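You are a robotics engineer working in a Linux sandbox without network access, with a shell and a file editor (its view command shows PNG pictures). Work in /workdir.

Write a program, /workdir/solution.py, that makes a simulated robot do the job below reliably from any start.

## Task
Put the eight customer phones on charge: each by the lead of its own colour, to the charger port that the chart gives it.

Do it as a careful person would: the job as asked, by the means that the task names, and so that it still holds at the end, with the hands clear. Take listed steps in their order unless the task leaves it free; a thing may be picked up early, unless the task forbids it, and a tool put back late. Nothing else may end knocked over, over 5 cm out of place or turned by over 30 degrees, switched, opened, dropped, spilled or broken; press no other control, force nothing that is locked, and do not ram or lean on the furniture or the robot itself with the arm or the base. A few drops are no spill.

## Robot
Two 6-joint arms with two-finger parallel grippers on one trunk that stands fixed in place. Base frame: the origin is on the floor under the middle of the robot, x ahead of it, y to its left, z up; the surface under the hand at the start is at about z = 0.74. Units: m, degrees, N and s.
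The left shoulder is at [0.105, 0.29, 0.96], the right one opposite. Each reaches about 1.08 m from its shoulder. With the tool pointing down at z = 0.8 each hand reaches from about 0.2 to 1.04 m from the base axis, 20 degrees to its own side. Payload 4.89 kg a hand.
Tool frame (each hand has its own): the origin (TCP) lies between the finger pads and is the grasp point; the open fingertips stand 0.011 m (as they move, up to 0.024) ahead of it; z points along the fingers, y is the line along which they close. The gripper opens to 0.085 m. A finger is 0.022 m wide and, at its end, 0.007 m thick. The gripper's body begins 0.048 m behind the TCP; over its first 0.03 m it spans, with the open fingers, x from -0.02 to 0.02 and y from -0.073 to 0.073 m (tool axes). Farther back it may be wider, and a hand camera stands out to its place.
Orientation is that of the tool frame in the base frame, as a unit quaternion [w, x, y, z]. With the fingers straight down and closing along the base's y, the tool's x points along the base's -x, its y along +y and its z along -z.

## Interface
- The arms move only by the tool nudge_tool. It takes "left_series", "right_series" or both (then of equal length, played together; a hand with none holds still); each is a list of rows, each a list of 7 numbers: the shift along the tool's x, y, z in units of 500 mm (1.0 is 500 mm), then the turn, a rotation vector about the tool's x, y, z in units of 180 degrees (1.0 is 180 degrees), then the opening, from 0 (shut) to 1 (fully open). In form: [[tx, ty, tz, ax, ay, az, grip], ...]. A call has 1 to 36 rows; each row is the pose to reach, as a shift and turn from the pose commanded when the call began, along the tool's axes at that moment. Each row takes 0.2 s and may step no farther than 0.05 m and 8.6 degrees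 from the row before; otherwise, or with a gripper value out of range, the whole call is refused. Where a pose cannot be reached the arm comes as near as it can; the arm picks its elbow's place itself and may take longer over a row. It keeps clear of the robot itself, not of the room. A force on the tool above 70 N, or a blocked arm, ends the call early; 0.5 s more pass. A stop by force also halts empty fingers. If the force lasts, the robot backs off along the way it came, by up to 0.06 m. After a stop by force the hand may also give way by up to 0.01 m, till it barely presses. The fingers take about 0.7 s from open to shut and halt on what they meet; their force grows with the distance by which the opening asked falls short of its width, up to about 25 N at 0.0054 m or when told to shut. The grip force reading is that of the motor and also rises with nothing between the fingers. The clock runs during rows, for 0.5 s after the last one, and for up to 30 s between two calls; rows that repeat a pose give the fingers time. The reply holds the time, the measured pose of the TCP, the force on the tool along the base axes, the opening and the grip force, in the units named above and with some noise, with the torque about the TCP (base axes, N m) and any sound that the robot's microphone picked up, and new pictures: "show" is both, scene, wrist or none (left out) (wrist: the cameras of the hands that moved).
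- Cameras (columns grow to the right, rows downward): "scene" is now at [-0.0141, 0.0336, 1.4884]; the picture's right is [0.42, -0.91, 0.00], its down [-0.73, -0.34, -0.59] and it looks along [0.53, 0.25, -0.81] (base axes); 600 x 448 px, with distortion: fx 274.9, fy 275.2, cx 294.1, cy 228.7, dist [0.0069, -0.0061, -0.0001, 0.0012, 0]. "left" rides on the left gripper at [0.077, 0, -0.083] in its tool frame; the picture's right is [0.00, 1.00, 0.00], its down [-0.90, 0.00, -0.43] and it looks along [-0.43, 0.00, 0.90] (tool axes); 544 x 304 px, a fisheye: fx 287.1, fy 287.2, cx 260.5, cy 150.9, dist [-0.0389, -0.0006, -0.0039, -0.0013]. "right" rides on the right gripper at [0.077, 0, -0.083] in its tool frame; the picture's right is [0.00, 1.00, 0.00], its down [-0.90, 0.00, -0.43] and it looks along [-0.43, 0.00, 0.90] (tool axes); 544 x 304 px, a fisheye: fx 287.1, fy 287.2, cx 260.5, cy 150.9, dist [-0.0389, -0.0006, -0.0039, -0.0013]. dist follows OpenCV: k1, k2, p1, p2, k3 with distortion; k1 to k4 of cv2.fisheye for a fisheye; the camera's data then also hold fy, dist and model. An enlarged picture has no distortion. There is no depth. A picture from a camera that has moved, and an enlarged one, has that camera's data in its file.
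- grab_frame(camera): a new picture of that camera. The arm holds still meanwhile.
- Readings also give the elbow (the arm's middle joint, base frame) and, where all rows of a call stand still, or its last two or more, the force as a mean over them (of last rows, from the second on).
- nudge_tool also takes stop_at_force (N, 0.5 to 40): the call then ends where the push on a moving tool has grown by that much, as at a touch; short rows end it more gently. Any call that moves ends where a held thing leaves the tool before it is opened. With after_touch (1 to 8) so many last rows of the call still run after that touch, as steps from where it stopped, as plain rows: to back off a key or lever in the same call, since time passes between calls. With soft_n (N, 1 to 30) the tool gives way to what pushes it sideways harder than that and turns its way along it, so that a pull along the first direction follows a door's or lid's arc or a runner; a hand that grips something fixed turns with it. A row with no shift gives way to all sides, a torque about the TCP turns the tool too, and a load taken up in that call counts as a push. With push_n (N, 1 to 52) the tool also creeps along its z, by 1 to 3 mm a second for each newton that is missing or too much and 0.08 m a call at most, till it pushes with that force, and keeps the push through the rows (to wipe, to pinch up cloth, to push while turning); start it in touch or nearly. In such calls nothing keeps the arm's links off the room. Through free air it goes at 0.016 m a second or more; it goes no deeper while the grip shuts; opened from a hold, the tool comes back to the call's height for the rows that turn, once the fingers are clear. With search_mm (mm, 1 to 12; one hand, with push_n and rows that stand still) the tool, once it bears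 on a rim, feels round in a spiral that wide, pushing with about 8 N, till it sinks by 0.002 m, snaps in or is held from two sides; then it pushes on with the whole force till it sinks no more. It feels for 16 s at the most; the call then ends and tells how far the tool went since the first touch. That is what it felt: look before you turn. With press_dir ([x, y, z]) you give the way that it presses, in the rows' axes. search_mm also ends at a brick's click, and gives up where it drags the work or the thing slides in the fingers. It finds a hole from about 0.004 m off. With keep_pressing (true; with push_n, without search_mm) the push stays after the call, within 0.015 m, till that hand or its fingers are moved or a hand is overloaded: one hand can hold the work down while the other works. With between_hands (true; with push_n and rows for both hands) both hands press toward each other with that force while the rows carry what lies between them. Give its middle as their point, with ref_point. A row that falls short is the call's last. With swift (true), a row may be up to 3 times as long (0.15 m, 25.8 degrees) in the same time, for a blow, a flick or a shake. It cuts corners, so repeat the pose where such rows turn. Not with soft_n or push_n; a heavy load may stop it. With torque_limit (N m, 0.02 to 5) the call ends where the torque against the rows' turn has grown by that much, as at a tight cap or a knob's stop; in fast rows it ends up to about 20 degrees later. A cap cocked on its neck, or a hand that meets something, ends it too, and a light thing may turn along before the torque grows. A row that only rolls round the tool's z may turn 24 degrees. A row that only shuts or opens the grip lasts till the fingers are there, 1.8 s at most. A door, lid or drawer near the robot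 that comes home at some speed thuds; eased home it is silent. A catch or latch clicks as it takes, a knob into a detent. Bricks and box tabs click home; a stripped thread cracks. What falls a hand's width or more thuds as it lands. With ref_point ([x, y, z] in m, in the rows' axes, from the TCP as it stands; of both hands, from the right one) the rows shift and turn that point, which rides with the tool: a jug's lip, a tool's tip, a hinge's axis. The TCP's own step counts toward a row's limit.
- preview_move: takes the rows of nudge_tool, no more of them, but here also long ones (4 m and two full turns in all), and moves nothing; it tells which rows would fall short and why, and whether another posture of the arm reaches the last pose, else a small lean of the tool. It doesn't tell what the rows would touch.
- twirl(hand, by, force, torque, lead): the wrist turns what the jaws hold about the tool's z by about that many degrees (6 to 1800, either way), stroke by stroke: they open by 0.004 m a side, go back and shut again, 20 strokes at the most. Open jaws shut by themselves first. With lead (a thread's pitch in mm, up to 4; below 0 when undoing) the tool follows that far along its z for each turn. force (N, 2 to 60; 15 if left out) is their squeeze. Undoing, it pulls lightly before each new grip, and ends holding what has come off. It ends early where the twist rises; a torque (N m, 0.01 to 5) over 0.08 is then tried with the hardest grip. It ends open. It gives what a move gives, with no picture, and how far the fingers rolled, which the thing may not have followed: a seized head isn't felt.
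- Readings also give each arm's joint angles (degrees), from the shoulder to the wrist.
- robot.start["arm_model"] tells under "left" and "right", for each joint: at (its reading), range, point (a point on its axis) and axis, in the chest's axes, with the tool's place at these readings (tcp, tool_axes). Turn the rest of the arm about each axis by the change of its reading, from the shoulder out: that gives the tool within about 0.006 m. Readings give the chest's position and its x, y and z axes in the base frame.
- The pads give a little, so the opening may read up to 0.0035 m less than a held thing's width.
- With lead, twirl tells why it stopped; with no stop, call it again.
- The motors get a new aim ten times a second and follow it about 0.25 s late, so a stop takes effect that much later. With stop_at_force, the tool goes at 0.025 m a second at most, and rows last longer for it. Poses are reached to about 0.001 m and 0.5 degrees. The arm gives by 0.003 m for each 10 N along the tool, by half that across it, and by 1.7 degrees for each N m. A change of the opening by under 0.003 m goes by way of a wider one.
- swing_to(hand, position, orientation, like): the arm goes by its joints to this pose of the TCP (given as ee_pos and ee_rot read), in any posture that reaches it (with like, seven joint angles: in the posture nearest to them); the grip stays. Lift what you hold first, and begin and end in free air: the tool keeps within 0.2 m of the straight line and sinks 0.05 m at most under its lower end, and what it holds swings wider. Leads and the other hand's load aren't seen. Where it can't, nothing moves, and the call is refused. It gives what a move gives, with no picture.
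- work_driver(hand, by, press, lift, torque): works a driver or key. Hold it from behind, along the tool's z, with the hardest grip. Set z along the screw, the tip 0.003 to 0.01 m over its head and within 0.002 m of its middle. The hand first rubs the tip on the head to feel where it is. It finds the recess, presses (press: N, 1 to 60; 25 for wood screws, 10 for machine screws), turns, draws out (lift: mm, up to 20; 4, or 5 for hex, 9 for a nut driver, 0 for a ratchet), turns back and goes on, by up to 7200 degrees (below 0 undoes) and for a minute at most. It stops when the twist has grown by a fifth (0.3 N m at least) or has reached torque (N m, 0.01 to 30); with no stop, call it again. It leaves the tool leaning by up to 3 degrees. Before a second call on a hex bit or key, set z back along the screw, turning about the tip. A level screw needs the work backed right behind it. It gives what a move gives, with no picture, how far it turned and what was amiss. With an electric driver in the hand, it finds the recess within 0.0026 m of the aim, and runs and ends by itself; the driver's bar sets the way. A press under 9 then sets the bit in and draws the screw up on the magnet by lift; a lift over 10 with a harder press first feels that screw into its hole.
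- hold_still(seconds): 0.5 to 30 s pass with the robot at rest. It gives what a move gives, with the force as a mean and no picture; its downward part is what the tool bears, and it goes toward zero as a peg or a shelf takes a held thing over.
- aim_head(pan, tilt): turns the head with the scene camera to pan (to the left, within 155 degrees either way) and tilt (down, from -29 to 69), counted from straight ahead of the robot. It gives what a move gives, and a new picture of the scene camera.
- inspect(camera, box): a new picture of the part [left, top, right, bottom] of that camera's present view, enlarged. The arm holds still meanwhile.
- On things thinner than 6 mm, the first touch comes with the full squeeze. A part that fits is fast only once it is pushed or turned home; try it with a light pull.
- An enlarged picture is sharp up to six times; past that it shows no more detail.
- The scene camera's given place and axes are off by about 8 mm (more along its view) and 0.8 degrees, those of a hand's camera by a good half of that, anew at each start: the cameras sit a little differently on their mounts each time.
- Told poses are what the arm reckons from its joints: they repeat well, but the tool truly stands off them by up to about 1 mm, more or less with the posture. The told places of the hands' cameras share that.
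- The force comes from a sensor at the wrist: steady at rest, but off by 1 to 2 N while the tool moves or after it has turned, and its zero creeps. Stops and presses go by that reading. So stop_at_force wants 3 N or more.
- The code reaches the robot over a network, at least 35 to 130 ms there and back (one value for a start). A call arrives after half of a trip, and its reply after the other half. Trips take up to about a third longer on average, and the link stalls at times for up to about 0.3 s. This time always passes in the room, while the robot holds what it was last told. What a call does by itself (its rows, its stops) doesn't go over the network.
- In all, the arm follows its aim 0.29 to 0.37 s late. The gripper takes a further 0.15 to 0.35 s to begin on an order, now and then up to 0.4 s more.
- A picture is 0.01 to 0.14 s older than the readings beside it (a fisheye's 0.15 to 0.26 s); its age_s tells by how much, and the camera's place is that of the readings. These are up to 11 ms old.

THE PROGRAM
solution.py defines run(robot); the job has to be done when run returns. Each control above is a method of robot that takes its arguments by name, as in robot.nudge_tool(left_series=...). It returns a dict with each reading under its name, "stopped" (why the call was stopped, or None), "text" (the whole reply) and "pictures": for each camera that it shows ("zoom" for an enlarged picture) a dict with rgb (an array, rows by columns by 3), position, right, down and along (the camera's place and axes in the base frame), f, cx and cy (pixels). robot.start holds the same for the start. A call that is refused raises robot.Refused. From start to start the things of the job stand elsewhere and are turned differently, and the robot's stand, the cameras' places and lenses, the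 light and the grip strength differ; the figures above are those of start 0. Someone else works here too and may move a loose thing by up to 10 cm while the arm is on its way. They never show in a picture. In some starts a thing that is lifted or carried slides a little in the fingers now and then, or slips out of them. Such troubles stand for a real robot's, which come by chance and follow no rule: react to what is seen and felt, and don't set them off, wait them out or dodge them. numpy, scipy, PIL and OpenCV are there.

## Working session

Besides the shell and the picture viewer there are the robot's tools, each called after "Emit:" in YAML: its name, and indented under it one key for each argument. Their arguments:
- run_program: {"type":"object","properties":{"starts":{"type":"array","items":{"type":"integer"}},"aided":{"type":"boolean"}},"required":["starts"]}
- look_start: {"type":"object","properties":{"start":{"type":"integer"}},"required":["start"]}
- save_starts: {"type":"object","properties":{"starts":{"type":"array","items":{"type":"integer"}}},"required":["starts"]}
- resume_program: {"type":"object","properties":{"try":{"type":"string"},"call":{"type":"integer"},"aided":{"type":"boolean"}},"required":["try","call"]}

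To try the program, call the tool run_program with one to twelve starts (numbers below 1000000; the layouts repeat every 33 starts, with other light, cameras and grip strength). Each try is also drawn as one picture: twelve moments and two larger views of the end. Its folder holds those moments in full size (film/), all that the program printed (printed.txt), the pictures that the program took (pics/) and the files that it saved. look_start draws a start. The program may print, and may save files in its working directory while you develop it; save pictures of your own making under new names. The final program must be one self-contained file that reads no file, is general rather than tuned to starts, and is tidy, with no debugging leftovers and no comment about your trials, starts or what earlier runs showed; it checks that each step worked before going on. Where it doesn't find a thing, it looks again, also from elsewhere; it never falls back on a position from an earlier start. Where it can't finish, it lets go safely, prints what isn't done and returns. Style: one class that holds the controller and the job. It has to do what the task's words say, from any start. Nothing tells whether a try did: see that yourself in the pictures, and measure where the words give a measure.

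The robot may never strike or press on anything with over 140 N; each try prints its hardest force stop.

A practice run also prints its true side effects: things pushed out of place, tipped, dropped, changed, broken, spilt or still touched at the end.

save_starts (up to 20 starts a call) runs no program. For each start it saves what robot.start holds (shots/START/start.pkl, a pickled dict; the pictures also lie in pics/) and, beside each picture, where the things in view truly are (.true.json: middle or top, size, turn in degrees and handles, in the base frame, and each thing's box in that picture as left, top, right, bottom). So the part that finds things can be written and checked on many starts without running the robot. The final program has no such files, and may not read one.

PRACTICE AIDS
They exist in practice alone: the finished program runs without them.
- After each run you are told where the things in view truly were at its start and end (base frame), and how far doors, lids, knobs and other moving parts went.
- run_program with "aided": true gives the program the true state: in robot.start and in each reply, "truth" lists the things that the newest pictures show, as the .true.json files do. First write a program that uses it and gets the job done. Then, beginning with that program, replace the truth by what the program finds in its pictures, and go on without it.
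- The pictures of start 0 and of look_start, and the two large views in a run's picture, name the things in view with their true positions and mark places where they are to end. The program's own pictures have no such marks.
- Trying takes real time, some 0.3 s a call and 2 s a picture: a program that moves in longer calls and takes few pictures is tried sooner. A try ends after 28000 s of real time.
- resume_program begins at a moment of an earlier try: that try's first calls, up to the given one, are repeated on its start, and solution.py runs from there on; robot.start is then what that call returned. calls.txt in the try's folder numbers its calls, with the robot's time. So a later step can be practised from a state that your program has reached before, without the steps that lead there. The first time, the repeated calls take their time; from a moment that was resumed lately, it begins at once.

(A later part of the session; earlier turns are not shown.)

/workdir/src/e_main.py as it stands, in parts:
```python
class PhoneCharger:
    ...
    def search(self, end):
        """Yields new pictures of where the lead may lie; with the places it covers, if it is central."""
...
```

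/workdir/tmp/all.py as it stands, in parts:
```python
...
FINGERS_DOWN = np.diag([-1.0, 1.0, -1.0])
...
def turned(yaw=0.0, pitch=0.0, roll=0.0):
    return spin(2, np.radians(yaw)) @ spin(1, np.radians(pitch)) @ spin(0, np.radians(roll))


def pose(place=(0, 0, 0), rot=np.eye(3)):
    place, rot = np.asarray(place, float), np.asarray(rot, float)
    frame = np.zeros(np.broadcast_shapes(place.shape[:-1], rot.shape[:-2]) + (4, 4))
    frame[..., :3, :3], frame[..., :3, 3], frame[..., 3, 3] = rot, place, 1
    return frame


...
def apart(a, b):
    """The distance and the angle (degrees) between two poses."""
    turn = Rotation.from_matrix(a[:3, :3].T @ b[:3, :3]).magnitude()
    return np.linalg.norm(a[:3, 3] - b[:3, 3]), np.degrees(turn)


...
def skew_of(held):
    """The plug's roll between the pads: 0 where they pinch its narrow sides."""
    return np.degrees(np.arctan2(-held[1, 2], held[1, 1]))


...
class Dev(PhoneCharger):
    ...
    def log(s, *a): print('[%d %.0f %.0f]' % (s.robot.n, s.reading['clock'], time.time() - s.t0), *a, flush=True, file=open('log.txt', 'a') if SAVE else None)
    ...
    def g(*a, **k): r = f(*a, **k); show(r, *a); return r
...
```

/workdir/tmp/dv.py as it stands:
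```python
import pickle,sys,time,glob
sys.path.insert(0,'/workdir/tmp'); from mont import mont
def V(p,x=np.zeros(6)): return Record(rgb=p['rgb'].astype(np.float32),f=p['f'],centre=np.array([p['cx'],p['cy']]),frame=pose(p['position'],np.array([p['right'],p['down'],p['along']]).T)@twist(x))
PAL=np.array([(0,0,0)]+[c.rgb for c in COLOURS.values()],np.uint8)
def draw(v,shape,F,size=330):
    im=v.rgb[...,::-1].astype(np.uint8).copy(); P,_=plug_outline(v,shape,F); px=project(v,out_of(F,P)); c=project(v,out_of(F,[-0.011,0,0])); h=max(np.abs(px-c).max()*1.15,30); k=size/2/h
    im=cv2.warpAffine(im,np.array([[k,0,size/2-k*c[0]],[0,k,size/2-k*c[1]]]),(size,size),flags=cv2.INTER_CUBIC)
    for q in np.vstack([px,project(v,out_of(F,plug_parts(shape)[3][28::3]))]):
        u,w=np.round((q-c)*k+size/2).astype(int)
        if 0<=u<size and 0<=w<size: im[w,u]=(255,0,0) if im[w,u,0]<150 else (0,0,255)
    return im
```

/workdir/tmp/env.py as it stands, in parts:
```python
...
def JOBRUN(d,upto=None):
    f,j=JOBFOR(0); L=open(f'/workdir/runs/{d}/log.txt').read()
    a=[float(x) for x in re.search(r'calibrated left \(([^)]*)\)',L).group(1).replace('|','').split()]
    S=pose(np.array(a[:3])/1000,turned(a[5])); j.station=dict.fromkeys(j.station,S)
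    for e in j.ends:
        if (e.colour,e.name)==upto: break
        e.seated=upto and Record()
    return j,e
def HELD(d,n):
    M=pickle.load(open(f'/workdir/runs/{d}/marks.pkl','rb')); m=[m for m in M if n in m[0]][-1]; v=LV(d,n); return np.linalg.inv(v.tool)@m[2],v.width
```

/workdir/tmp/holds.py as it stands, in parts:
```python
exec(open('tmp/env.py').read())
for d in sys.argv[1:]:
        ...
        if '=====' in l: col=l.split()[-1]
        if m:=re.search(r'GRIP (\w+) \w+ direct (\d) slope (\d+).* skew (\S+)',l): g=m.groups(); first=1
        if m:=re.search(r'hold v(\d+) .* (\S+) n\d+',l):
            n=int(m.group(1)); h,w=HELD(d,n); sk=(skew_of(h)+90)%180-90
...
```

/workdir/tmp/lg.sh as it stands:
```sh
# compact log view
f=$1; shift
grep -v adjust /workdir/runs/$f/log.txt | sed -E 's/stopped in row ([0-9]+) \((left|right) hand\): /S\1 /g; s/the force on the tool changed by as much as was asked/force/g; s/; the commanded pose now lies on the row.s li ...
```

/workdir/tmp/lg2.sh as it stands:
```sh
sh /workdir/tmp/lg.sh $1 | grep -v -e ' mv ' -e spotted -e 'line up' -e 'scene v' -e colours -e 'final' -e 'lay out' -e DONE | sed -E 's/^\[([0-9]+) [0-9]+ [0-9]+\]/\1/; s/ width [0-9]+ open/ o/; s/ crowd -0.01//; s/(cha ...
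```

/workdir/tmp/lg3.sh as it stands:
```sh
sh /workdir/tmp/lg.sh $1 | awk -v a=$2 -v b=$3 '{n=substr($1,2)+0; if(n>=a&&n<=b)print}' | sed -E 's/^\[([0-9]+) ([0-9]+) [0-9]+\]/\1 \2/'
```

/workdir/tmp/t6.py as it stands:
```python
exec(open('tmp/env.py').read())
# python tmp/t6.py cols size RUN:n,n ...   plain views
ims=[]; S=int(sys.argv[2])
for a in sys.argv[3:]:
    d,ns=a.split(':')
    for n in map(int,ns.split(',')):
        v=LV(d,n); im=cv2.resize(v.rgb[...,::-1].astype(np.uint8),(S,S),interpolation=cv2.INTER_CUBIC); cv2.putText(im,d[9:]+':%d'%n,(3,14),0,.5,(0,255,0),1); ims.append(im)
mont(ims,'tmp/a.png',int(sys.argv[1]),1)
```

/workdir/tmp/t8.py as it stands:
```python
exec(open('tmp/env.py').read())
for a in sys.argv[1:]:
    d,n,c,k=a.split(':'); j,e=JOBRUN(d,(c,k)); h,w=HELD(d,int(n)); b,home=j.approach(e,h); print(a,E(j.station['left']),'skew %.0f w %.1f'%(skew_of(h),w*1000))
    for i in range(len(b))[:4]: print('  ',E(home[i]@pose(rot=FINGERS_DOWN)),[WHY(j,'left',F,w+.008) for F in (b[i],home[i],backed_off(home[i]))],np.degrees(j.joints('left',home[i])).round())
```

```bash
cd /workdir && cat > tmp/offs.py <<'E'
exec(open('tmp/env.py').read())
for d in sys.argv[1:]:
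    out=[]; L=open(f'runs/{d}/log.txt').read().split('\n'); j,_=JOBRUN(d)
    S=j.station['left']; g0=np.round((S[:2,3]-[.528,.204])/.05)*.05+[.528,.204]
    for l in L:
        if '=====' in l: col=l.split()[-1]
        if 'SABOT' in l: break
        if m:=re.search(r'GRIP (\w+) \w+ direct (\d) slope (\d+).* skew (\S+)',l): g=m.groups()
        if m:=re.search(r'hold v(\d+) .* (\S+) n\d+',l): h,w=HELD(d,int(m.group(1))); sk=(skew_of(h)+90)%180-90
        if m:=re.search(r' mv . \d+ \(([^)]*)\)',l): a=[float(x) for x in m.group(1).replace('|','').split()]
        if m:=re.search(r'PUSH True calls (\d+) \((\S+) (\S+) (\S+)',l):
            e=[e for e in j.ends if (e.colour,e.name)==(col,g[0])][0]; R=turned(*a[3:])@FINGERS_DOWN
            seat=min(e.seats,key=lambda s:apart(s,pose(rot=R)@h)[1]); off=seat[:3,:3]@[float(x) for x in m.groups()[1:]]
            lean=np.degrees(np.arctan2(R[1,2],R[0,2]))
            if int(m.group(1))>3 or 'all' in __import__('os').environ: out.append('%s%s k%.0f w%.1f L%.0f T%s(%.1f %.1f)'%(col[:2],g[0][0],sk,w*1000,lean,m.group(1),*off[:2]))
            if g[0]=='charger' and abs(sk)<5: j.__dict__.setdefault('c',[]).append(off)
    print(d,'cal',((S[:3,3]-[*g0,.74])*1000).round(1),'%.1f'%np.degrees(S[1,0]),'usb',np.median(getattr(j,'c',[[0,0,0]]),0).round(1),'\n  ','; '.join(out))
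E
python tmp/offs.py 012_start{2,3,8,9,21,23,25,29}; python - <<'E'
exec(open('tmp/env.py').read())
import collections
C=collections.defaultdict(list)
for f in glob.glob('runs/01[012]_*/log.txt'):
    L=open(f).read().split('\n')
    for i,l in enumerate(L):
        if '=====' in l: col=l.split()[-1]
        if (m:=re.search(r'GRIP phone \w+ direct 1 .* skew (\S+)',l)) and col not in('yellow','orange'):
            w=re.search(r' w (\S+)',L[i+3]); k=abs((float(m.group(1))+90)%180-90)
            if w: C[int(k//4*4)].append(float(w.group(1)))
for k in sorted(C): print(k,sorted(C[k]))
E
```

```text
012_start2 cal [0.6 0.6 0.8] 0.1 usb [ 0.9 -0.1 -0.9] 
   blp k-59 w10.8 L34 T5(0.9 -1.9)
012_start3 cal [0.3 0.4 0.4] 0.4 usb [ 1.2 -0.3 -1.3] 
   rep k-63 w10.8 L26 T7(-1.0 1.1); blp k-10 w13.2 L80 T8(1.8 -1.5); whp k9 w13.2 L98 T4(-0.4 -2.0); orp k41 w9.2 L11 T6(3.6 0.6)
012_start8 cal [-0.3  0.7  0. ] 0.1 usb [ 1.3 -0.1 -0.5] 
   rep k86 w8.5 L-4 T5(0.7 -1.3); blc k-90 w8.9 L90 T4(0.3 0.4); grc k-89 w9.2 L91 T4(-0.3 4.2)
012_start9 cal [-1.3 -0.3  1.8] -0.5 usb [-0.4  0.1 -0.8] 
   rep k46 w10.9 L132 T8(-1.9 -0.6); blc k-19 w17.3 L-15 T11(1.9 -1.0); yec k-2 w17.3 L-1 T7(-0.4 0.1); whp k-88 w8.3 L3 T8(-0.1 -1.2)
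012_start21 cal [ 0.6 -1.2  0.5] 0.0 usb [ 1.3  0.7 -2.5] 
   rep k86 w8.4 L-4 T6(2.3 0.7); blc k-19 w17.1 L-19 T7(-0.9 0.0); yec k0 w16.8 L0 T4(1.7 1.5); grc k0 w16.8 L-0 T10(1.1 1.3); orc k-90 w8.7 L-90 T4(-0.4 2.2); pup k84 w8.7 L-6 T5(0.2 -1.4)
012_start23 cal [-0.5  1.3  1.1] 0.1 usb [ 1.1 -0.  -1.6] 
   blp k59 w10.8 L149 T7(-1.6 0.9); whp k-59 w10.8 L31 T5(0.3 -1.1); pup k87 w8.4 L-3 T7(-1.6 0.1)
012_start25 cal [-0.4  0.6  0.6] 0.0 usb [ 0.9 -0.4 -2.7] 
   grp k-59 w10.8 L31 T8(-1.6 -0.7)
012_start29 cal [-0.6  0.3  0.2] 0.1 usb [ 1.   0.2 -2.2] 
   whp k-87 w8.4 L3 T6(-1.2 1.1); orp k-41 w9.2 L79 T4(-0.4 2.7)
0 [12.7, 12.7, 12.7, 12.8, 12.8, 12.8, 12.8, 12.9, 12.9, 13.2]
4 [12.8, 13.0, 13.2, 13.3]
8 [13.1, 13.1, 13.2, 13.2, 13.2, 13.2, 13.3]
12 [13.2, 13.2]
16 [13.2, 13.2]
20 [12.8, 12.8]
24 [11.2, 12.8, 13.2]
28 [10.7, 11.2, 11.2]
32 [10.8, 10.8, 11.2, 11.2, 11.2, 11.2, 11.2, 11.2, 11.2, 11.2, 11.2]
36 [10.8, 10.8, 10.8, 10.8, 10.9, 11.2, 11.2, 11.2, 11.2, 11.2, 11.2, 11.3]
40 [10.7, 10.8, 10.8, 10.8, 10.8, 10.8, 10.8, 10.8, 10.8, 10.8, 10.8, 10.8, 10.8, 10.8, 10.8, 10.8, 10.8, 10.8, 10.8, 10.9, 11.2]
44 [10.8, 10.9, 10.9]
48 [9.3, 10.8, 10.8, 10.8, 10.8, 10.8, 10.9, 10.9]
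60 [9.2]
68 [10.8]
76 [8.4, 8.4, 8.4, 8.7, 8.7]
80 [8.3, 8.3, 8.4, 8.9]
84 [8.3, 8.3, 8.3, 8.4, 8.4, 8.4, 8.4, 8.4, 8.4]
88 [8.3, 8.9]
```

```bash
cd /workdir && python tmp/t6.py 4 380 012_start29:32,33,34 012_start21:123,124,125 012_start3:171,172,25,16 012_start23:135,162; grep -h 'socket v' runs/012_start{29,21,3}/log.txt | cut -d']' -f2- | tr '\n' ' '; sh tmp/lg3.sh 012_start29 $(grep 'hold v32' runs/012_start29/log.txt | tr -d '[' | awk '{print $1-1, $1+10}') | cut -c1-130
```

```text
 socket v34 None  socket v37 None  socket v40 None  socket v125 None  socket v128 None  socket v131 None  socket v26 [ 1.3 -1.   0. ]  socket v29 [ 1.8 -1.8  0. ]  socket v32 [ 1.3 -1.   0. ]  socket v79 None  socket v82 None  socket v85 None  socket v99 None  socket v102 None  socket v105 None  socket v160 [ 0.4 -1.8  0. ]  socket v163 [ 0.4 -1.8  0. ]  socket v166 [ 0.  -1.4  0. ]  socket v172 None  socket v175 None 115 217 mv l 19 (104.4 54.5 213.4 | 79 -58 -0) err [ 0.3 -0.2 -0.1] F [-2.3 -2.7 -3.4] w 13.2 
116 217 hold v32 (-0.2 -0.2 -0.6 | 0.9 1.8 -0.1) 0.90 0.90 n1
117 219 mv l 5 (106.9 67.2 178.3 | 81 -57 -1) err [0. 0.7 0.7] F [-3. -0.5 0.9] w 13.2 
118 222 mv l 13 (107.5 65.2 174.3 | 80 -56 -1) err [ 0.5 -1.3 15.4] F [0. 0.7 1.3] w 13.2 S9 force
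119 224 mv l 15 (106.7 68.6 173.7 | 81 -56 -1) err [-0.3 -0.4 14.8] F [1. 0. 1.7] w 13.2 S11 force
120 228 mv l 16 (106.9 64.6 174.4 | 80 -56 -0) err [-0.1 0.6 15.5] F [-0.2 0.2 1.4] w 13.2 S13 force
121 230 mv l 15 (109.0 68.1 173.9 | 81 -56 -1) err [-0.1 0.3 15. ] F [-0.9 -0.3 1.2] w 13.2 S11 force
122 234 mv l 16 (104.7 67.2 174.5 | 80 -56 -0) err [-0.1 -0.6 15.6] F [-0.2 -0.2 2.1] w 13.2 S12 force
123 236 mv l 14 (104.6 65.1 174.5 | 81 -57 -1) err [-0.2 -0.2 15.6] F [0.6 0.8 1.4] w 13.2 S10 force
124 239 mv l 16 (109.4 64.9 174.5 | 81 -56 -1) err [ 0.3 -0.4 15.6] F [-0.1 0. 1.5] w 13.2 S12 force
125 241 mv l 3 (107.0 69.5 176.8 | 80 -56 -0) err [ 0. 0.5 -0.8] F [ 0.2 -0.7 -0.7] w 13.2 
125 241 PUSH False calls 9 (-8.3 -0.0 -2.9 | -0.0 -0.2 -0.4)
126 241 miss v33
```

View /workdir/tmp/a.png

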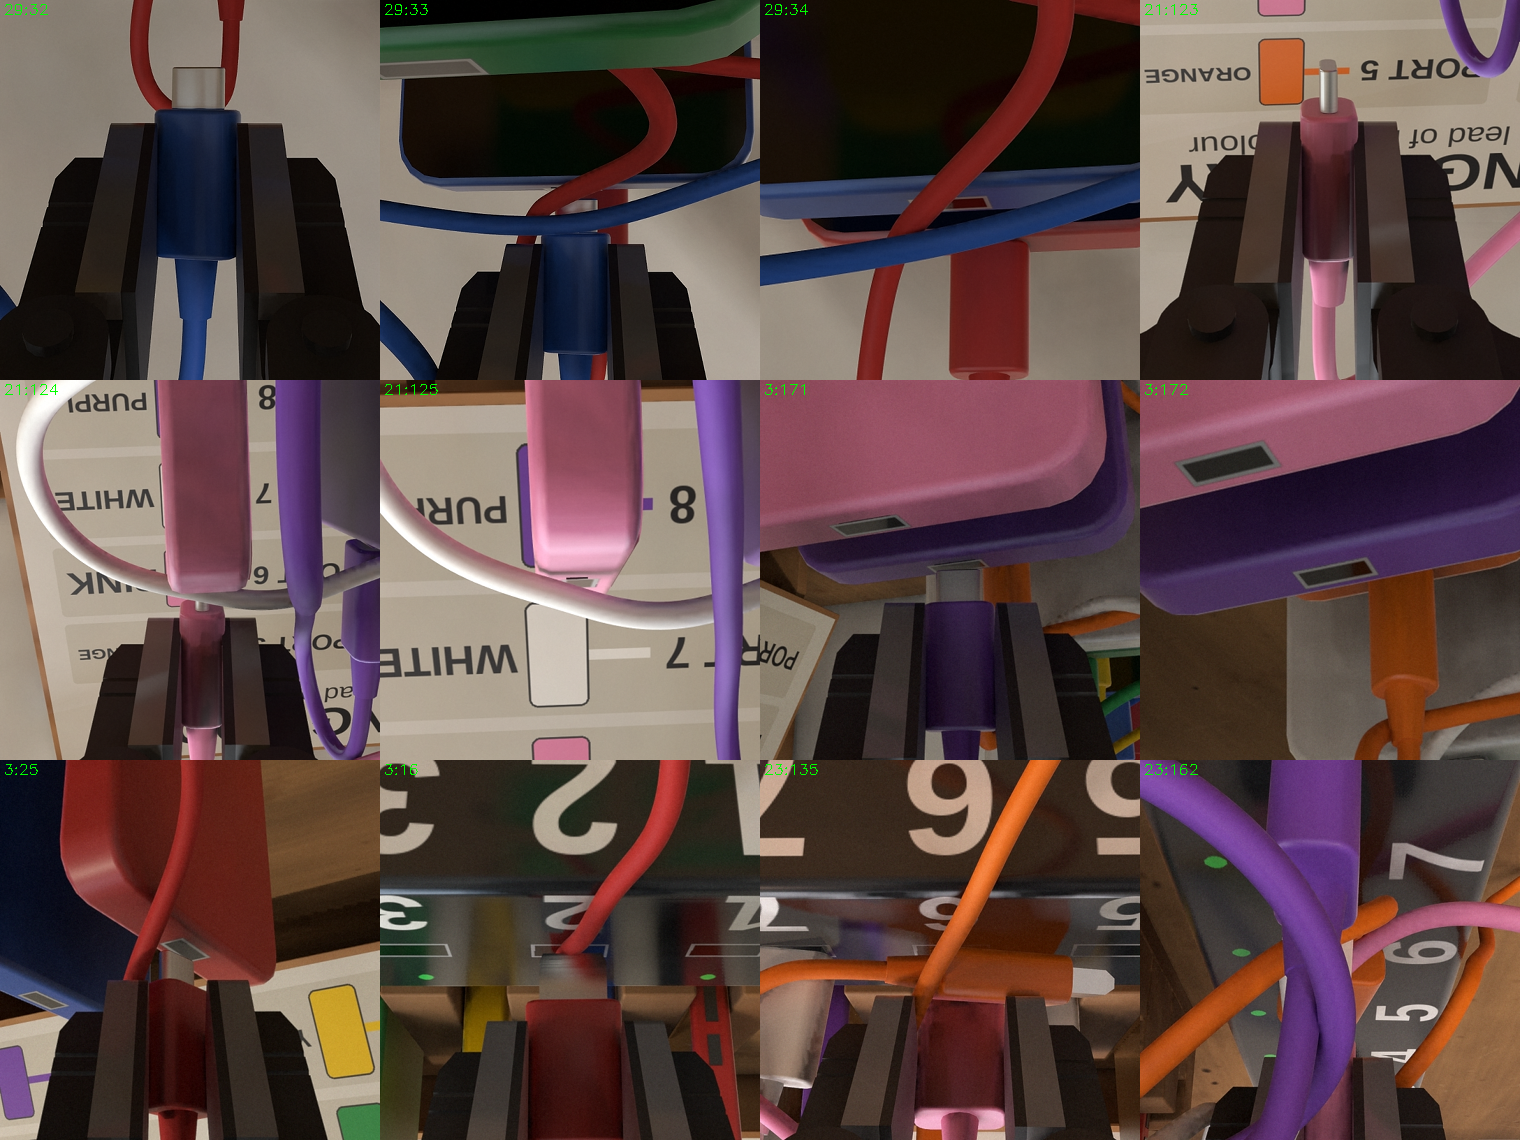

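```bash
cd /workdir && python tmp/t8.py 012_start8:15:red:charger 012_start21:75:orange:charger 012_start21:100:orange:charger 012_start23:36:yellow:charger | cut -c1-130; for s in 3 8 21 23 25; do echo == $s; sh tmp/lg.sh 012_start$s | sed -E 's/^\[([0-9]+) [0-9]+ [0-9]+\]/\1/; s/([0-9]{2,})\.[0-9]/\1/g' | awk '/UNPLUG/{u=$1} /heard: pop/{if($1>u+8||!u){print p2; print p1; print $0}} {p2=p1;p1=$0}' | cut -c1-140; done; grep -A22 Traceback runs/012_start2/log.txt | grep -v '^ *[~^]' | tail -8; tail -5 runs/012_start2/log.txt | head -3
```

```text
012_start8:15:red:charger (677.7 304.7 740.0 | 0 0 0) skew 1 w 17.0
   (17.1 75.0 90.1 | 1 42 1) ['conn/phones-12', 'conn/phones-20', 'conn/phones-12'] [-7. 54. 56. 68. 94. -4.]
   (-17.1 75.0 90.1 | -179 42 1) ['J6', 'J6', 'J6'] [-12.  33. 130. 204.  82. 172.]
012_start21:75:orange:charger (528.6 352.8 740.5 | 0 0 0) skew -180 w 16.8
   (20.7 -16.5 90.4 | -180 -44 -0) ['J6', 'J6', 'J6'] [ -4.  37.  88.  82.  93. 177.]
   (-20.7 -13.5 90.4 | 0 -44 -0) ['J3', 'ok-0', 'J3'] [-11.  30. 154. 227.  82.  -8.]
012_start21:100:orange:charger (528.6 352.8 740.5 | 0 0 0) skew -180 w 17.1
   (20.2 -16.3 89.6 | 179 -44 1) ['J6', 'J6', 'J6'] [ -5.  37.  88.  82.  93. 176.]
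   (-20.2 -13.7 89.6 | -1 -44 1) ['ok24', 'ok-0', 'J3'] [-11.  30. 154. 227.  83.  -8.]
012_start23:36:yellow:charger (627.5 355.3 741.1 | 0 0 0) skew 0 w 17.2
   (17.8 15.0 90.4 | 1 43 1) ['conn/phones-10', 'conn/phones-27', 'conn/phones-11'] [-6. 48. 68. 73. 95. -4.]
   (-17.8 15.0 90.4 | -179 43 1) ['ok36', 'J6', 'ok36'] [-13.  31. 139. 212.  81. 171.]
== 3
519 mv l 21 (107 -84 212 | 87 -58 0) err [-0.2 1. -1.1] F [1.9 1.1 2.1] w 9.2 
520 hold v117 (-1.0 -0.3 0.3 | -0.2 -0.2 -0.1) 0.83 0.83 n21
521 mv l 17 (75 -57 212 | 11 -58 0) err [-0.4 0.1 0.5] F [0.7 0.2 0.5] w 9.2 heard: pop
== 8
287 mv l 29 (0.2 62 116 | -90 58 -0) err [-0. 0.6 -0.4] F [-0.5 -2.4 2.5] w 8.9 
288 hold v59 (0.2 0.1 -0.1 | -0.2 0.3 0.2) 0.87 0.87 n1
289 mv l 5 (1.1 88 100 | -90 59 -0) err [1.1 1.7 2.5] F [2.4 1.1 8.4] w 8.9 heard: pop
== 21
364 mv l 22 (108 -84 215 | 88 -50 0) err [ 0. -0.2 -0.1] F [ 0.2 -1. -1.8] w 9.3 
365 hold v83 (1.2 1.5 -0.3 | -0.4 0.0 -1.0) 0.57 0.86 n21
366 mv l 18 (78 -66 216 | 28 -51 -1) err [ 0.3 -0.5 0. ] F [ 0.2 -0.9 -1.8] w 9.3 heard: pop
== 23
360 mv l 20 (105 -81 212 | 80 -58 -0) err [ 0.3 0.2 -0.6] F [ 2.2 1.7 -3. ] w 9.2 
361 hold v85 (-1.3 -0.2 -2.1 | 0.6 -0.3 -0.7) 0.53 0.87 n21
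362 mv l 17 (78 -55 212 | 7 -59 -1) err [0.4 0.5 0.4] F [0.9 0.1 0.1] w 9.2 heard: pop
== 25
645 line up pink phone (-43 13 5.0 | 74 0 0)
646 mv l 9 (-5.9 43 115 | 83 3 -7) err [-0.2 0.1 0.1] F [-1.8 -2.2 -2. ] w 57 
648 mv l 11 (-63 -4.4 75 | 24 -18 -0) err [-0.2 -0.1 0.6] F [ 0.7 -0.4 0.8] w 47 heard: pop, pop
    s.log('=====', pair[0].colour); super().connect(pair); s.log('DONE' if pair[1].seated else 'FAILED', pair[0].colour); after_lead(s, pair)
  File "solution.py", line 1592, in connect
    self.insert()
  File "solution.py", line 1536, in insert
    self.check_hold()
  File "solution.py", line 1696, in check_hold
    old = s.held.held; FITS.clear(); r = super().check_hold(); s.log('hold v%d' % s.npic, D(old, s.held.held), '%.2f %.2f n%d' % (FITS[0], max(FITS), len(FITS))); mark([s.npic], s.held.end.shape, s.tool() @ s.held.held); return r
  File "solution.py", line 1459, in check_hold
    values = cv2.remap(image, padded, None, cv2.INTER_LINEAR, borderValue=(outside,) * 4)
cv2.error: OpenCV(4.12.0) /io/opencv/modules/imgproc/src/imgwarp.cpp:1703: error: (-215:Assertion failed) !_map1.empty() in function 'remap'
```

```bash
cd /workdir && at(){ grep "$2" runs/$1/log.txt | head -1 | tr -d '[' | awk -v a=$3 -v b=$4 '{print $1+a, $1+b}'; }; sh tmp/lg3.sh 012_start8 $(at 012_start8 'hold v95' 5 17) | cut -c1-150;  sh tmp/lg2.sh 012_start25 | sed -n '/===== pink/,$p' | head -24 | cut -c1-200; sh tmp/lg.sh 012_start25 | grep -e ' mv r' -e 'TROUBLE' | sed -E 's/^\[([0-9]+) [0-9]+ [0-9]+\]/\1/; s/([0-9]{2,})\.[0-9]/\1/g; s/F \[[^]]*\] //' | tail -22 | cut -c1-170 | awk 'NR<3||NR>12'
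```

```text
463 1079 mv l 16 (95.1 27.1 166.3 | -29 -37 -1) err [-0.3 -0.5 10.5] F [-0.8 0. -1.8] w 10.7 S14 force
464 1082 mv l 11 (94.7 27.8 166.4 | -28 -37 -1) err [-0.4 0.7 18.7] F [ 1.4 -0.6 3.1] w 10.7 S11 force
465 1086 mv l 18 (92.2 27.7 167.1 | -28 -37 -1) err [ 1.1 0.1 11.3] F [-1. -0.1 0.8] w 10.7 S17 force
466 1089 mv l 11 (91.4 27.8 166.8 | -28 -37 -1) err [-0.8 0.1 18.4] F [ 2.3 -2.7 2.2] w 10.7 S10 force
467 1090 mv l 4 (95.1 27.7 174.1 | -28 -36 -1) err [-0.3 0.1 -0.4] F [ 0.5 -0.4 -1.9] w 10.7 
468 1108 mv l 3 (95.2 25.3 166.2 | -31 -36 -1) err [-0.2 -2.3 -8.3] F [-1.3 0.8 5.8] w 10.4 went: [-0.0003, -0.0021, -0.0001]
469 1110 mv l 11 (95.9 25.0 166.7 | -31 -36 -1) err [ 0.7 -0.3 19.1] F [-1.8 -0.4 3.7] w 10.4 S10 force
469 1110 PUSH False calls 11 (-1.3 -2.8 -2.2 | 2.5 0.0 0.2)
470 1110 miss v96
471 1113 mv l 18 (102.4 26.1 172.3 | -28 -37 -1) err [ 9.9 -0.3 -1.2] F [-0.3 0.1 -1.6] w 10.4 S8 force
472 1114 mv l 5 (82.6 33.2 214.3 | -28 -37 -2) err [ 0.4 0.7 -0.5] F [ 0. 0.4 -2.1] w 10.4 
473 1114 socket v97 None
474 1114 hold v98 (-0.0 0.0 -0.0 | 5.0 0.0 0.0) 0.69 0.69 n21
475 1117 mv l 5 (93.5 24.5 190.4 | -23 -38 -1) err [ 1.7 -0.4 15.9] F [ 4.7 -1.3 27.8] w 10.0 
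487 ===== pink
491 m131 (234 -194 4.3 | 56 1 -2) 0.00 ; GRIP None
495 m133 (233 -194 4.4 | 57 2 -2) 0.00 ; GRIP None ; survey [ 0.21 -0.26 0. ] 134
501 m136 (234 -194 4.3 | 58 2 -2) 0.00 ; GRIP None
505 m138 (265 -215 3.9 | 56 -1 -0) 0.90 ; GRIP d0 s85 x-1 o 27 crowd 0.00 flaw 0.5 skew -0 sw 0 cost 7.6
510 TROUBLE the arm did not arrive (S1 the held thing left the tool) ; survey [ 0.26 -0.23 0. ] 139
518 m141 (233 -194 4.7 | 57 1 2) 0.00 ; GRIP None
522 m143 (267 -214 3.8 | 58 0 -2) 0.90 ; GRIP d0 s85 x-1 o 27 crowd 0.00 flaw 0.1 skew -2 sw 0 cost 7.1 ; survey [-0.25 -0.27 0. ] 144
537 m146 (-209 -177 6.8 | 4 5 92) 0.81 ; GRIP d0 s85 x-1 o 22 crowd 0.00 flaw 0.0 skew 92 sw 0 cost 7.1 ; survey [-0.28 -0.24 0. ] 147
551 m149 (-195 -70 6.5 | 27 5 90) 0.81 ; GRIP d0 s85 x-1 o 22 crowd 0.00 flaw 0.0 skew 90 sw 0 cost 7.1 ; survey [-0.23 -0.15 0. ] 150
565 m152 (-294 -247 3.6 | -94 0 -1) 0.93 ; GRIP d1 s42 x1 o 31 crowd 0.00 flaw 0.9 skew -1 sw 0 cost 1.3 ; landing 190
571 hold v153 (0.4 -0.4 1.1 | -0.0 -1.3 0.2) 0.91 0.91 n1 ; PUSH True calls 3 (2.4 0.4 -1.0 | -0.1 0.9 -0.1) ; survey [-0.19 -0.08 0. ] 154
583 m156 (-146 -74 7.4 | -127 -6 34) 0.95
585 m157 (-146 -74 7.4 | -127 -6 34) 0.95 ; GRIP d1 s42 x1 o 26 crowd 0.00 flaw 0.5 skew 34 sw 0 cost 3.2
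591 hold v158 (0.7 -1.6 -0.2 | -0.4 -0.2 0.3) 0.77 0.87 n21 ; PUSH False calls 9 (-8.3 -1.0 0.2 | 0.1 -0.1 0.1)
601 miss v159
604 socket v160 None
605 hold v161 (-0.3 0.1 -0.1 | 0.5 -0.2 -0.4) 0.88 0.88 n1 ; PUSH False calls 9 (-8.0 -2.5 1.2 | -0.3 -0.1 0.4)
615 miss v162
618 socket v163 None
619 hold v164 (0.3 0.2 -0.1 | -0.8 0.0 0.1) 0.90 0.90 n1 ; PUSH False calls 9 (-8.3 -0.6 0.6 | -0.4 -0.1 -0.1)
629 miss v165
632 socket v166 None
632 TROUBLE its plug did not go into the socket ; survey [-0.2 0.05 0. ] 167
736 mv r 3 (33 -53 320 | 5 6 10) err [ 0.9 0.3 -0.5] w 85 
738 mv r 3 (5.6 -38 384 | 8 1 10) err [-0.6 0.8 0.1] w 85 
754 mv r 3 (65 -55 319 | 11 11 -0) err [ 0. -0.1 -0.4] w 85 
756 mv r 3 (19 -60 377 | 12 10 -4) err [-0.5 0.2 -0.1] w 85 
757 TROUBLE RuntimeError: the charger's lamps were not made out
758 mv r 2 (22 -57 412 | 12 10 -4) err [ -2. -0.7 -13] w 85 right hand out of reach, approached as far as the arm can: row 2 (row 2: joint 3 at its end (1 is at the shoul
759 TROUBLE Refused: row 2 steps farther than a row can; nothing moved
760 mv r 2 (22 -59 415 | 12 10 -4) err [ -5.1 -4.9 -47] w 85 right hand out of reach, approached as far as the arm can: row 1 (row 1: joint 3 at its end (1 is at the shou
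761 TROUBLE Refused: row 2 steps farther than a row can; nothing moved
762 mv r 2 (22 -59 418 | 12 9 -4) err [ -4.8 -3.2 -46] w 85 right hand out of reach, approached as far as the arm can: row 1 (row 1: joint 3 at its end (1 is at the shoul
763 TROUBLE Refused: row 2 steps farther than a row can; nothing moved
764 mv r 2 (21 -59 420 | 12 9 -4) err [ -5.7 -3.5 -47] w 85 right hand out of reach, approached as far as the arm can: row 1 (row 1: joint 3 at its end (1 is at the shoul
```

```bash
cd /workdir && cat > tmp/lg4.sh <<'E'
# one lead, very compact: sh tmp/lg4.sh RUN colour
sh /workdir/tmp/lg2.sh $1 | awk -v c="$2" '/=====/{on=($0 ~ c); if(on&&seen++&&!ENVIRON["ALL"])on=0} on' | grep -v -e ' miss v' -e ' socket v' | sed -E 's/ (crowd 0.00|flaw 0.0|sw 0)//g; s/ cost [0-9.]+//; s/GRIP /G /; s/survey/sv/g; s/hold (v[0-9]+) \([^)]*\) [0-9.]+ ([0-9.]+) n[0-9]+/h\1 \2/; s/PUSH (.)[a-z]+ calls ([0-9]+) \(([^ ]+)[^)]*\)/\1\2(\3)/; s/ ; landing [0-9]+//; s/skew /k/; s/ o [0-9]+//; s/ 0\. ?\]/]/g; s/0\././g'
E
sh tmp/lg3.sh 012_start8 459 462 | cut -c1-140; sh tmp/lg4.sh 012_start3 blue; sh tmp/lg4.sh 012_start2 green; sh tmp/lg4.sh 012_start23 white;  sh tmp/lg4.sh 012_start23 orange; sh tmp/lg4.sh 012_start29 white; sh tmp/lg2.sh 012_start29 | sed -n '/SABOT/,$p' | grep -v =====; grep -h seen runs/012_*/log.txt | cut -d']' -f2 | sed 's/1\.00/1/g'
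```

```text
459 1067 mv l 5 (92.2 26.2 174.6 | -28 -37 -1) err [-0.3 -0.2 0.1] F [-0.2 -5. 5.7] w 10.7 
460 1070 mv l 13 (93.0 26.6 170.5 | -29 -37 -1) err [-0.3 0.2 14.7] F [-0.2 -0.2 0.8] w 10.7 S10 force
461 1073 mv l 15 (93.4 28.8 170.8 | -28 -36 -1) err [ 0.1 -0.1 15. ] F [0.2 0.6 1.4] w 10.7 S11 force
462 1076 mv l 16 (94.4 24.0 169.9 | -28 -36 -1) err [ 1.1 0.1 14.1] F [ 0.9 -0.2 1.8] w 10.7 S13 force
158 ===== blue
162 m39 (97 267 16 | -119 -21 -67) .00 ; G None
166 m41 (-7.4 164 4.0 | 24 -1 -180) .55
166 m41 (-11 163 5.7 | 23 4 -137) .30
168 m42 (-7.9 164 4.3 | 24 -1 179) .61
168 m42 (-9.6 165 4.4 | 27 8 -178) .35 ; G d0 s102 x-1 crowd .04 flaw 6.0 k179 sw 60 ; sv [-.24 -.03] 43
183 m45 (-178 185 3.7 | 73 0 -2) .71
183 m45 (-178 188 5.9 | 74 4 115) .41 ; G d0 s85 x-1 flaw .2 k-2 ; sv [-.24 -.03] 46
197 m48 (-164 189 5.6 | 64 -3 -0) .92 ; G None
201 m50 (-191 178 3.7 | 84 0 2) .87 ; G None ; sv [-.21 .11] 51 ; GRIP cable left d0 s85 x1 k0 ; sv [-.22 .19] 52
220 m54 (-218 178 4.0 | 98 0 -1) .96 ; G d1 s42 x1 flaw .5 k-1
226 hv55 .94 ; T3(.3) ; sv [-.19 .07] 56
238 m58 (-166 66 5.0 | 155 14 -12) .93 ; G d1 s42 x1 k-11
244 hv59 .88 ; T8(-2.6)
248 ===== green
252 m66 (-185 55 3.5 | -100 0 1) .94 ; G d1 s58 x1 flaw 1.0 k1
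258 hv67 .95 ; T3(.2) ; sv [-.18 .11] 68
270 m70 (-151 168 4.6 | 159 -0 42) .94 ; G d0 s85 x1 flaw .9 k42 ; sv [-.21 .1] 71
284 m73 (-140 109 4.8 | -160 -0 -135) .89
286 m74 (-140 108 4.8 | -160 0 -136) .88 ; G d0 s85 x-1 flaw .7 k-136 ; sv [-.2 -.04] 75
300 m77 (-109 -12 5.3 | -124 0 47) .89 ; G d0 s85 x-1 flaw .3 k47 ; sv [-.22 .06] 78
314 m80 (-202 63 3.5 | -169 0 16) .94 ; G d1 s42 x1 flaw 2.5 k16
320 hv81 .93 ; T3(.6)
225 ===== white ; sv [-.35 .15] 55 ; sv [-.35 .28] 56 ; sv [-.26 .24] 57 ; sv [-.35 .34] 58 ; G None ; sv [-.19 .] 59 ; sv [-.09 .21] 60 ; sv [-.26 -.27] 61 ; sv [-.08 -.24] 62
245 m64 (-54 -241 4.1 | 106 1 7) .92 ; G d1 s42 x1 flaw .9 k7
252 hv65 .59 ; F11(2.1)
267 hv67 .49 ; F8(2.6)
279 hv69 .49 ; F8(2.6)
290 TROUBLE its plug did not go into the socket
299 m72 (-247 25 3.7 | 113 0 -2) .87 ; G d1 s42 x1 flaw .8 k-2
305 hv73 .88 ; T3(1.6) ; sv [-.19 -.11] 74
317 m76 (-106 -127 6.4 | -175 36 -56) .91 ; G d1 s42 x1 k-50
323 hv77 .73 ; T5(1.0)
332 ===== orange
336 m80 (4.8 -169 4.1 | 89 0 -1) .94 ; G d1 s42 x1 flaw .3 k-1
343 hv81 .90 ; T3(1.2) ; sv [-.19 -.05] 82
355 m84 (-110 -133 3.8 | -173 14 -40) .96 ; G d1 s58 x1 crowd .01 k-40
361 hv85 .87 ; T2(-1.4)
367 CHECK pops 1
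376 seen .96 1.00 1.00 1.00 1.00 .76 1.00 1.00 1.00 1.00 .00 1.00 1.00 1.00 1.00 1.00 v91 ; sv [ . -.02] 92 ; sv [-.08 -.24] 93 ; sv [.25 .] 94
386 m96 (178 -35 8.2 | 106 2 90) .00 ; G None ; sv [ .19 -.23] 97 ; sv [.19 .21] 98
390 UNPLUG ; sv [-.19 .03] 99
406 m101 (-213 -177 5.6 | -93 -1 -51) .92 ; G d0 s85 x1 k-51 ; sv [-.25 .01] 102 ; sv [-.14 -.11] 103
422 m105 (-202 -182 5.2 | -80 -1 67) .96 ; G d0 s85 x1 flaw .2 k67 ; sv [-.2 .02] 106 ; sv [-.15 -.13] 107
438 m109 (-147 -165 4.8 | -82 -0 18) .96 ; G d0 s85 x1 flaw .4 k18 ; sv [-.17 .05] 110 ; GRIP None ; sv [-.03 -.06] 111 ; GRIP cable left d0 s42 x-1 o 15 crowd .01 flaw 1.5 skew 0 sw -15 cost 11
455 TROUBLE the fingers did not close on it ; sv [-.06 -.07] 112 ; G None ; GRIP None ; GRIP None ; sv [-.19 .] 113 ; sv [-.03 -.06] 114 ; GRIP None ; sv [-.08 -.24] 115 ; sv [-.03 -.07] 116 ; GRIP None ; su
479 FAILED orange
281 ===== white ; sv [-.34 .33] 68 ; G None ; sv [-.26 .24] 69 ; sv [-.34 .35] 70 ; GRIP None ; sv [-.09 .21] 71 ; sv [-.19 .] 72
295 m74 (-88 -197 4.3 | 73 0 -3) .90 ; G d1 s42 x1 flaw .4 k-3
302 hv75 .96 ; T3(4.0) ; sv [-.19 -.11] 76
314 m78 (-110 -170 7.9 | -155 -2 97) .73 ; G d1 s72 x1 k97
320 hv79 .96 ; T6(-2.2)
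481 UNPLUG
490 CHECK pops 1
497 seen 1.00 0.78 1.00 1.00 1.00 1.00 1.00 1.00 1.00 0.75 1.00 1.00 1.00 1.00 1.00 1.00 v133
498 CHECK pops 0
508 seen 1.00 0.64 1.00 0.85 1.00 0.97 1.00 1.00 1.00 0.85 1.00 1.00 1.00 1.00 1.00 1.00 v141
510 END seated 16 pics 142 real 1780 MISS:blph MISS:blph MISS:blph T:its_plug_did_not lay:blph T:the_arm_did_not CABLE:whch CABLE:whch lay:puph |896| UNPLUG:reph
 seen 1 1 1 1 1 1 1 1 1 1 0.00 1 1 1 1 1 v89
 seen 0.92 1 1 1 1 1 1 1 1 1 1 0.96 1 1 1 1 v147
 seen 0.96 1 1 1 1 0.76 1 1 1 1 0.00 1 1 1 1 1 v91
 seen 1 1 1 0.92 0.18 0.97 0.00 0.98 1 0.98 1 0.77 1 0.97 1 1 v209
 seen 1 0.89 1 1 1 0.98 1 1 1 0.86 1 1 1 1 1 1 v127
 seen 1 0.78 1 1 1 1 1 1 1 0.75 1 1 1 1 1 1 v133
 seen 1 0.64 1 0.85 1 0.97 1 1 1 0.85 1 1 1 1 1 1 v141
 seen 1 1 1 0.84 1 1 1 1 1 1 0.00 1 1 1 1 1 v124
 seen 0.00 1 1 1 1 1 1 1 1 1 1 1 1 1 1 1 v64
```

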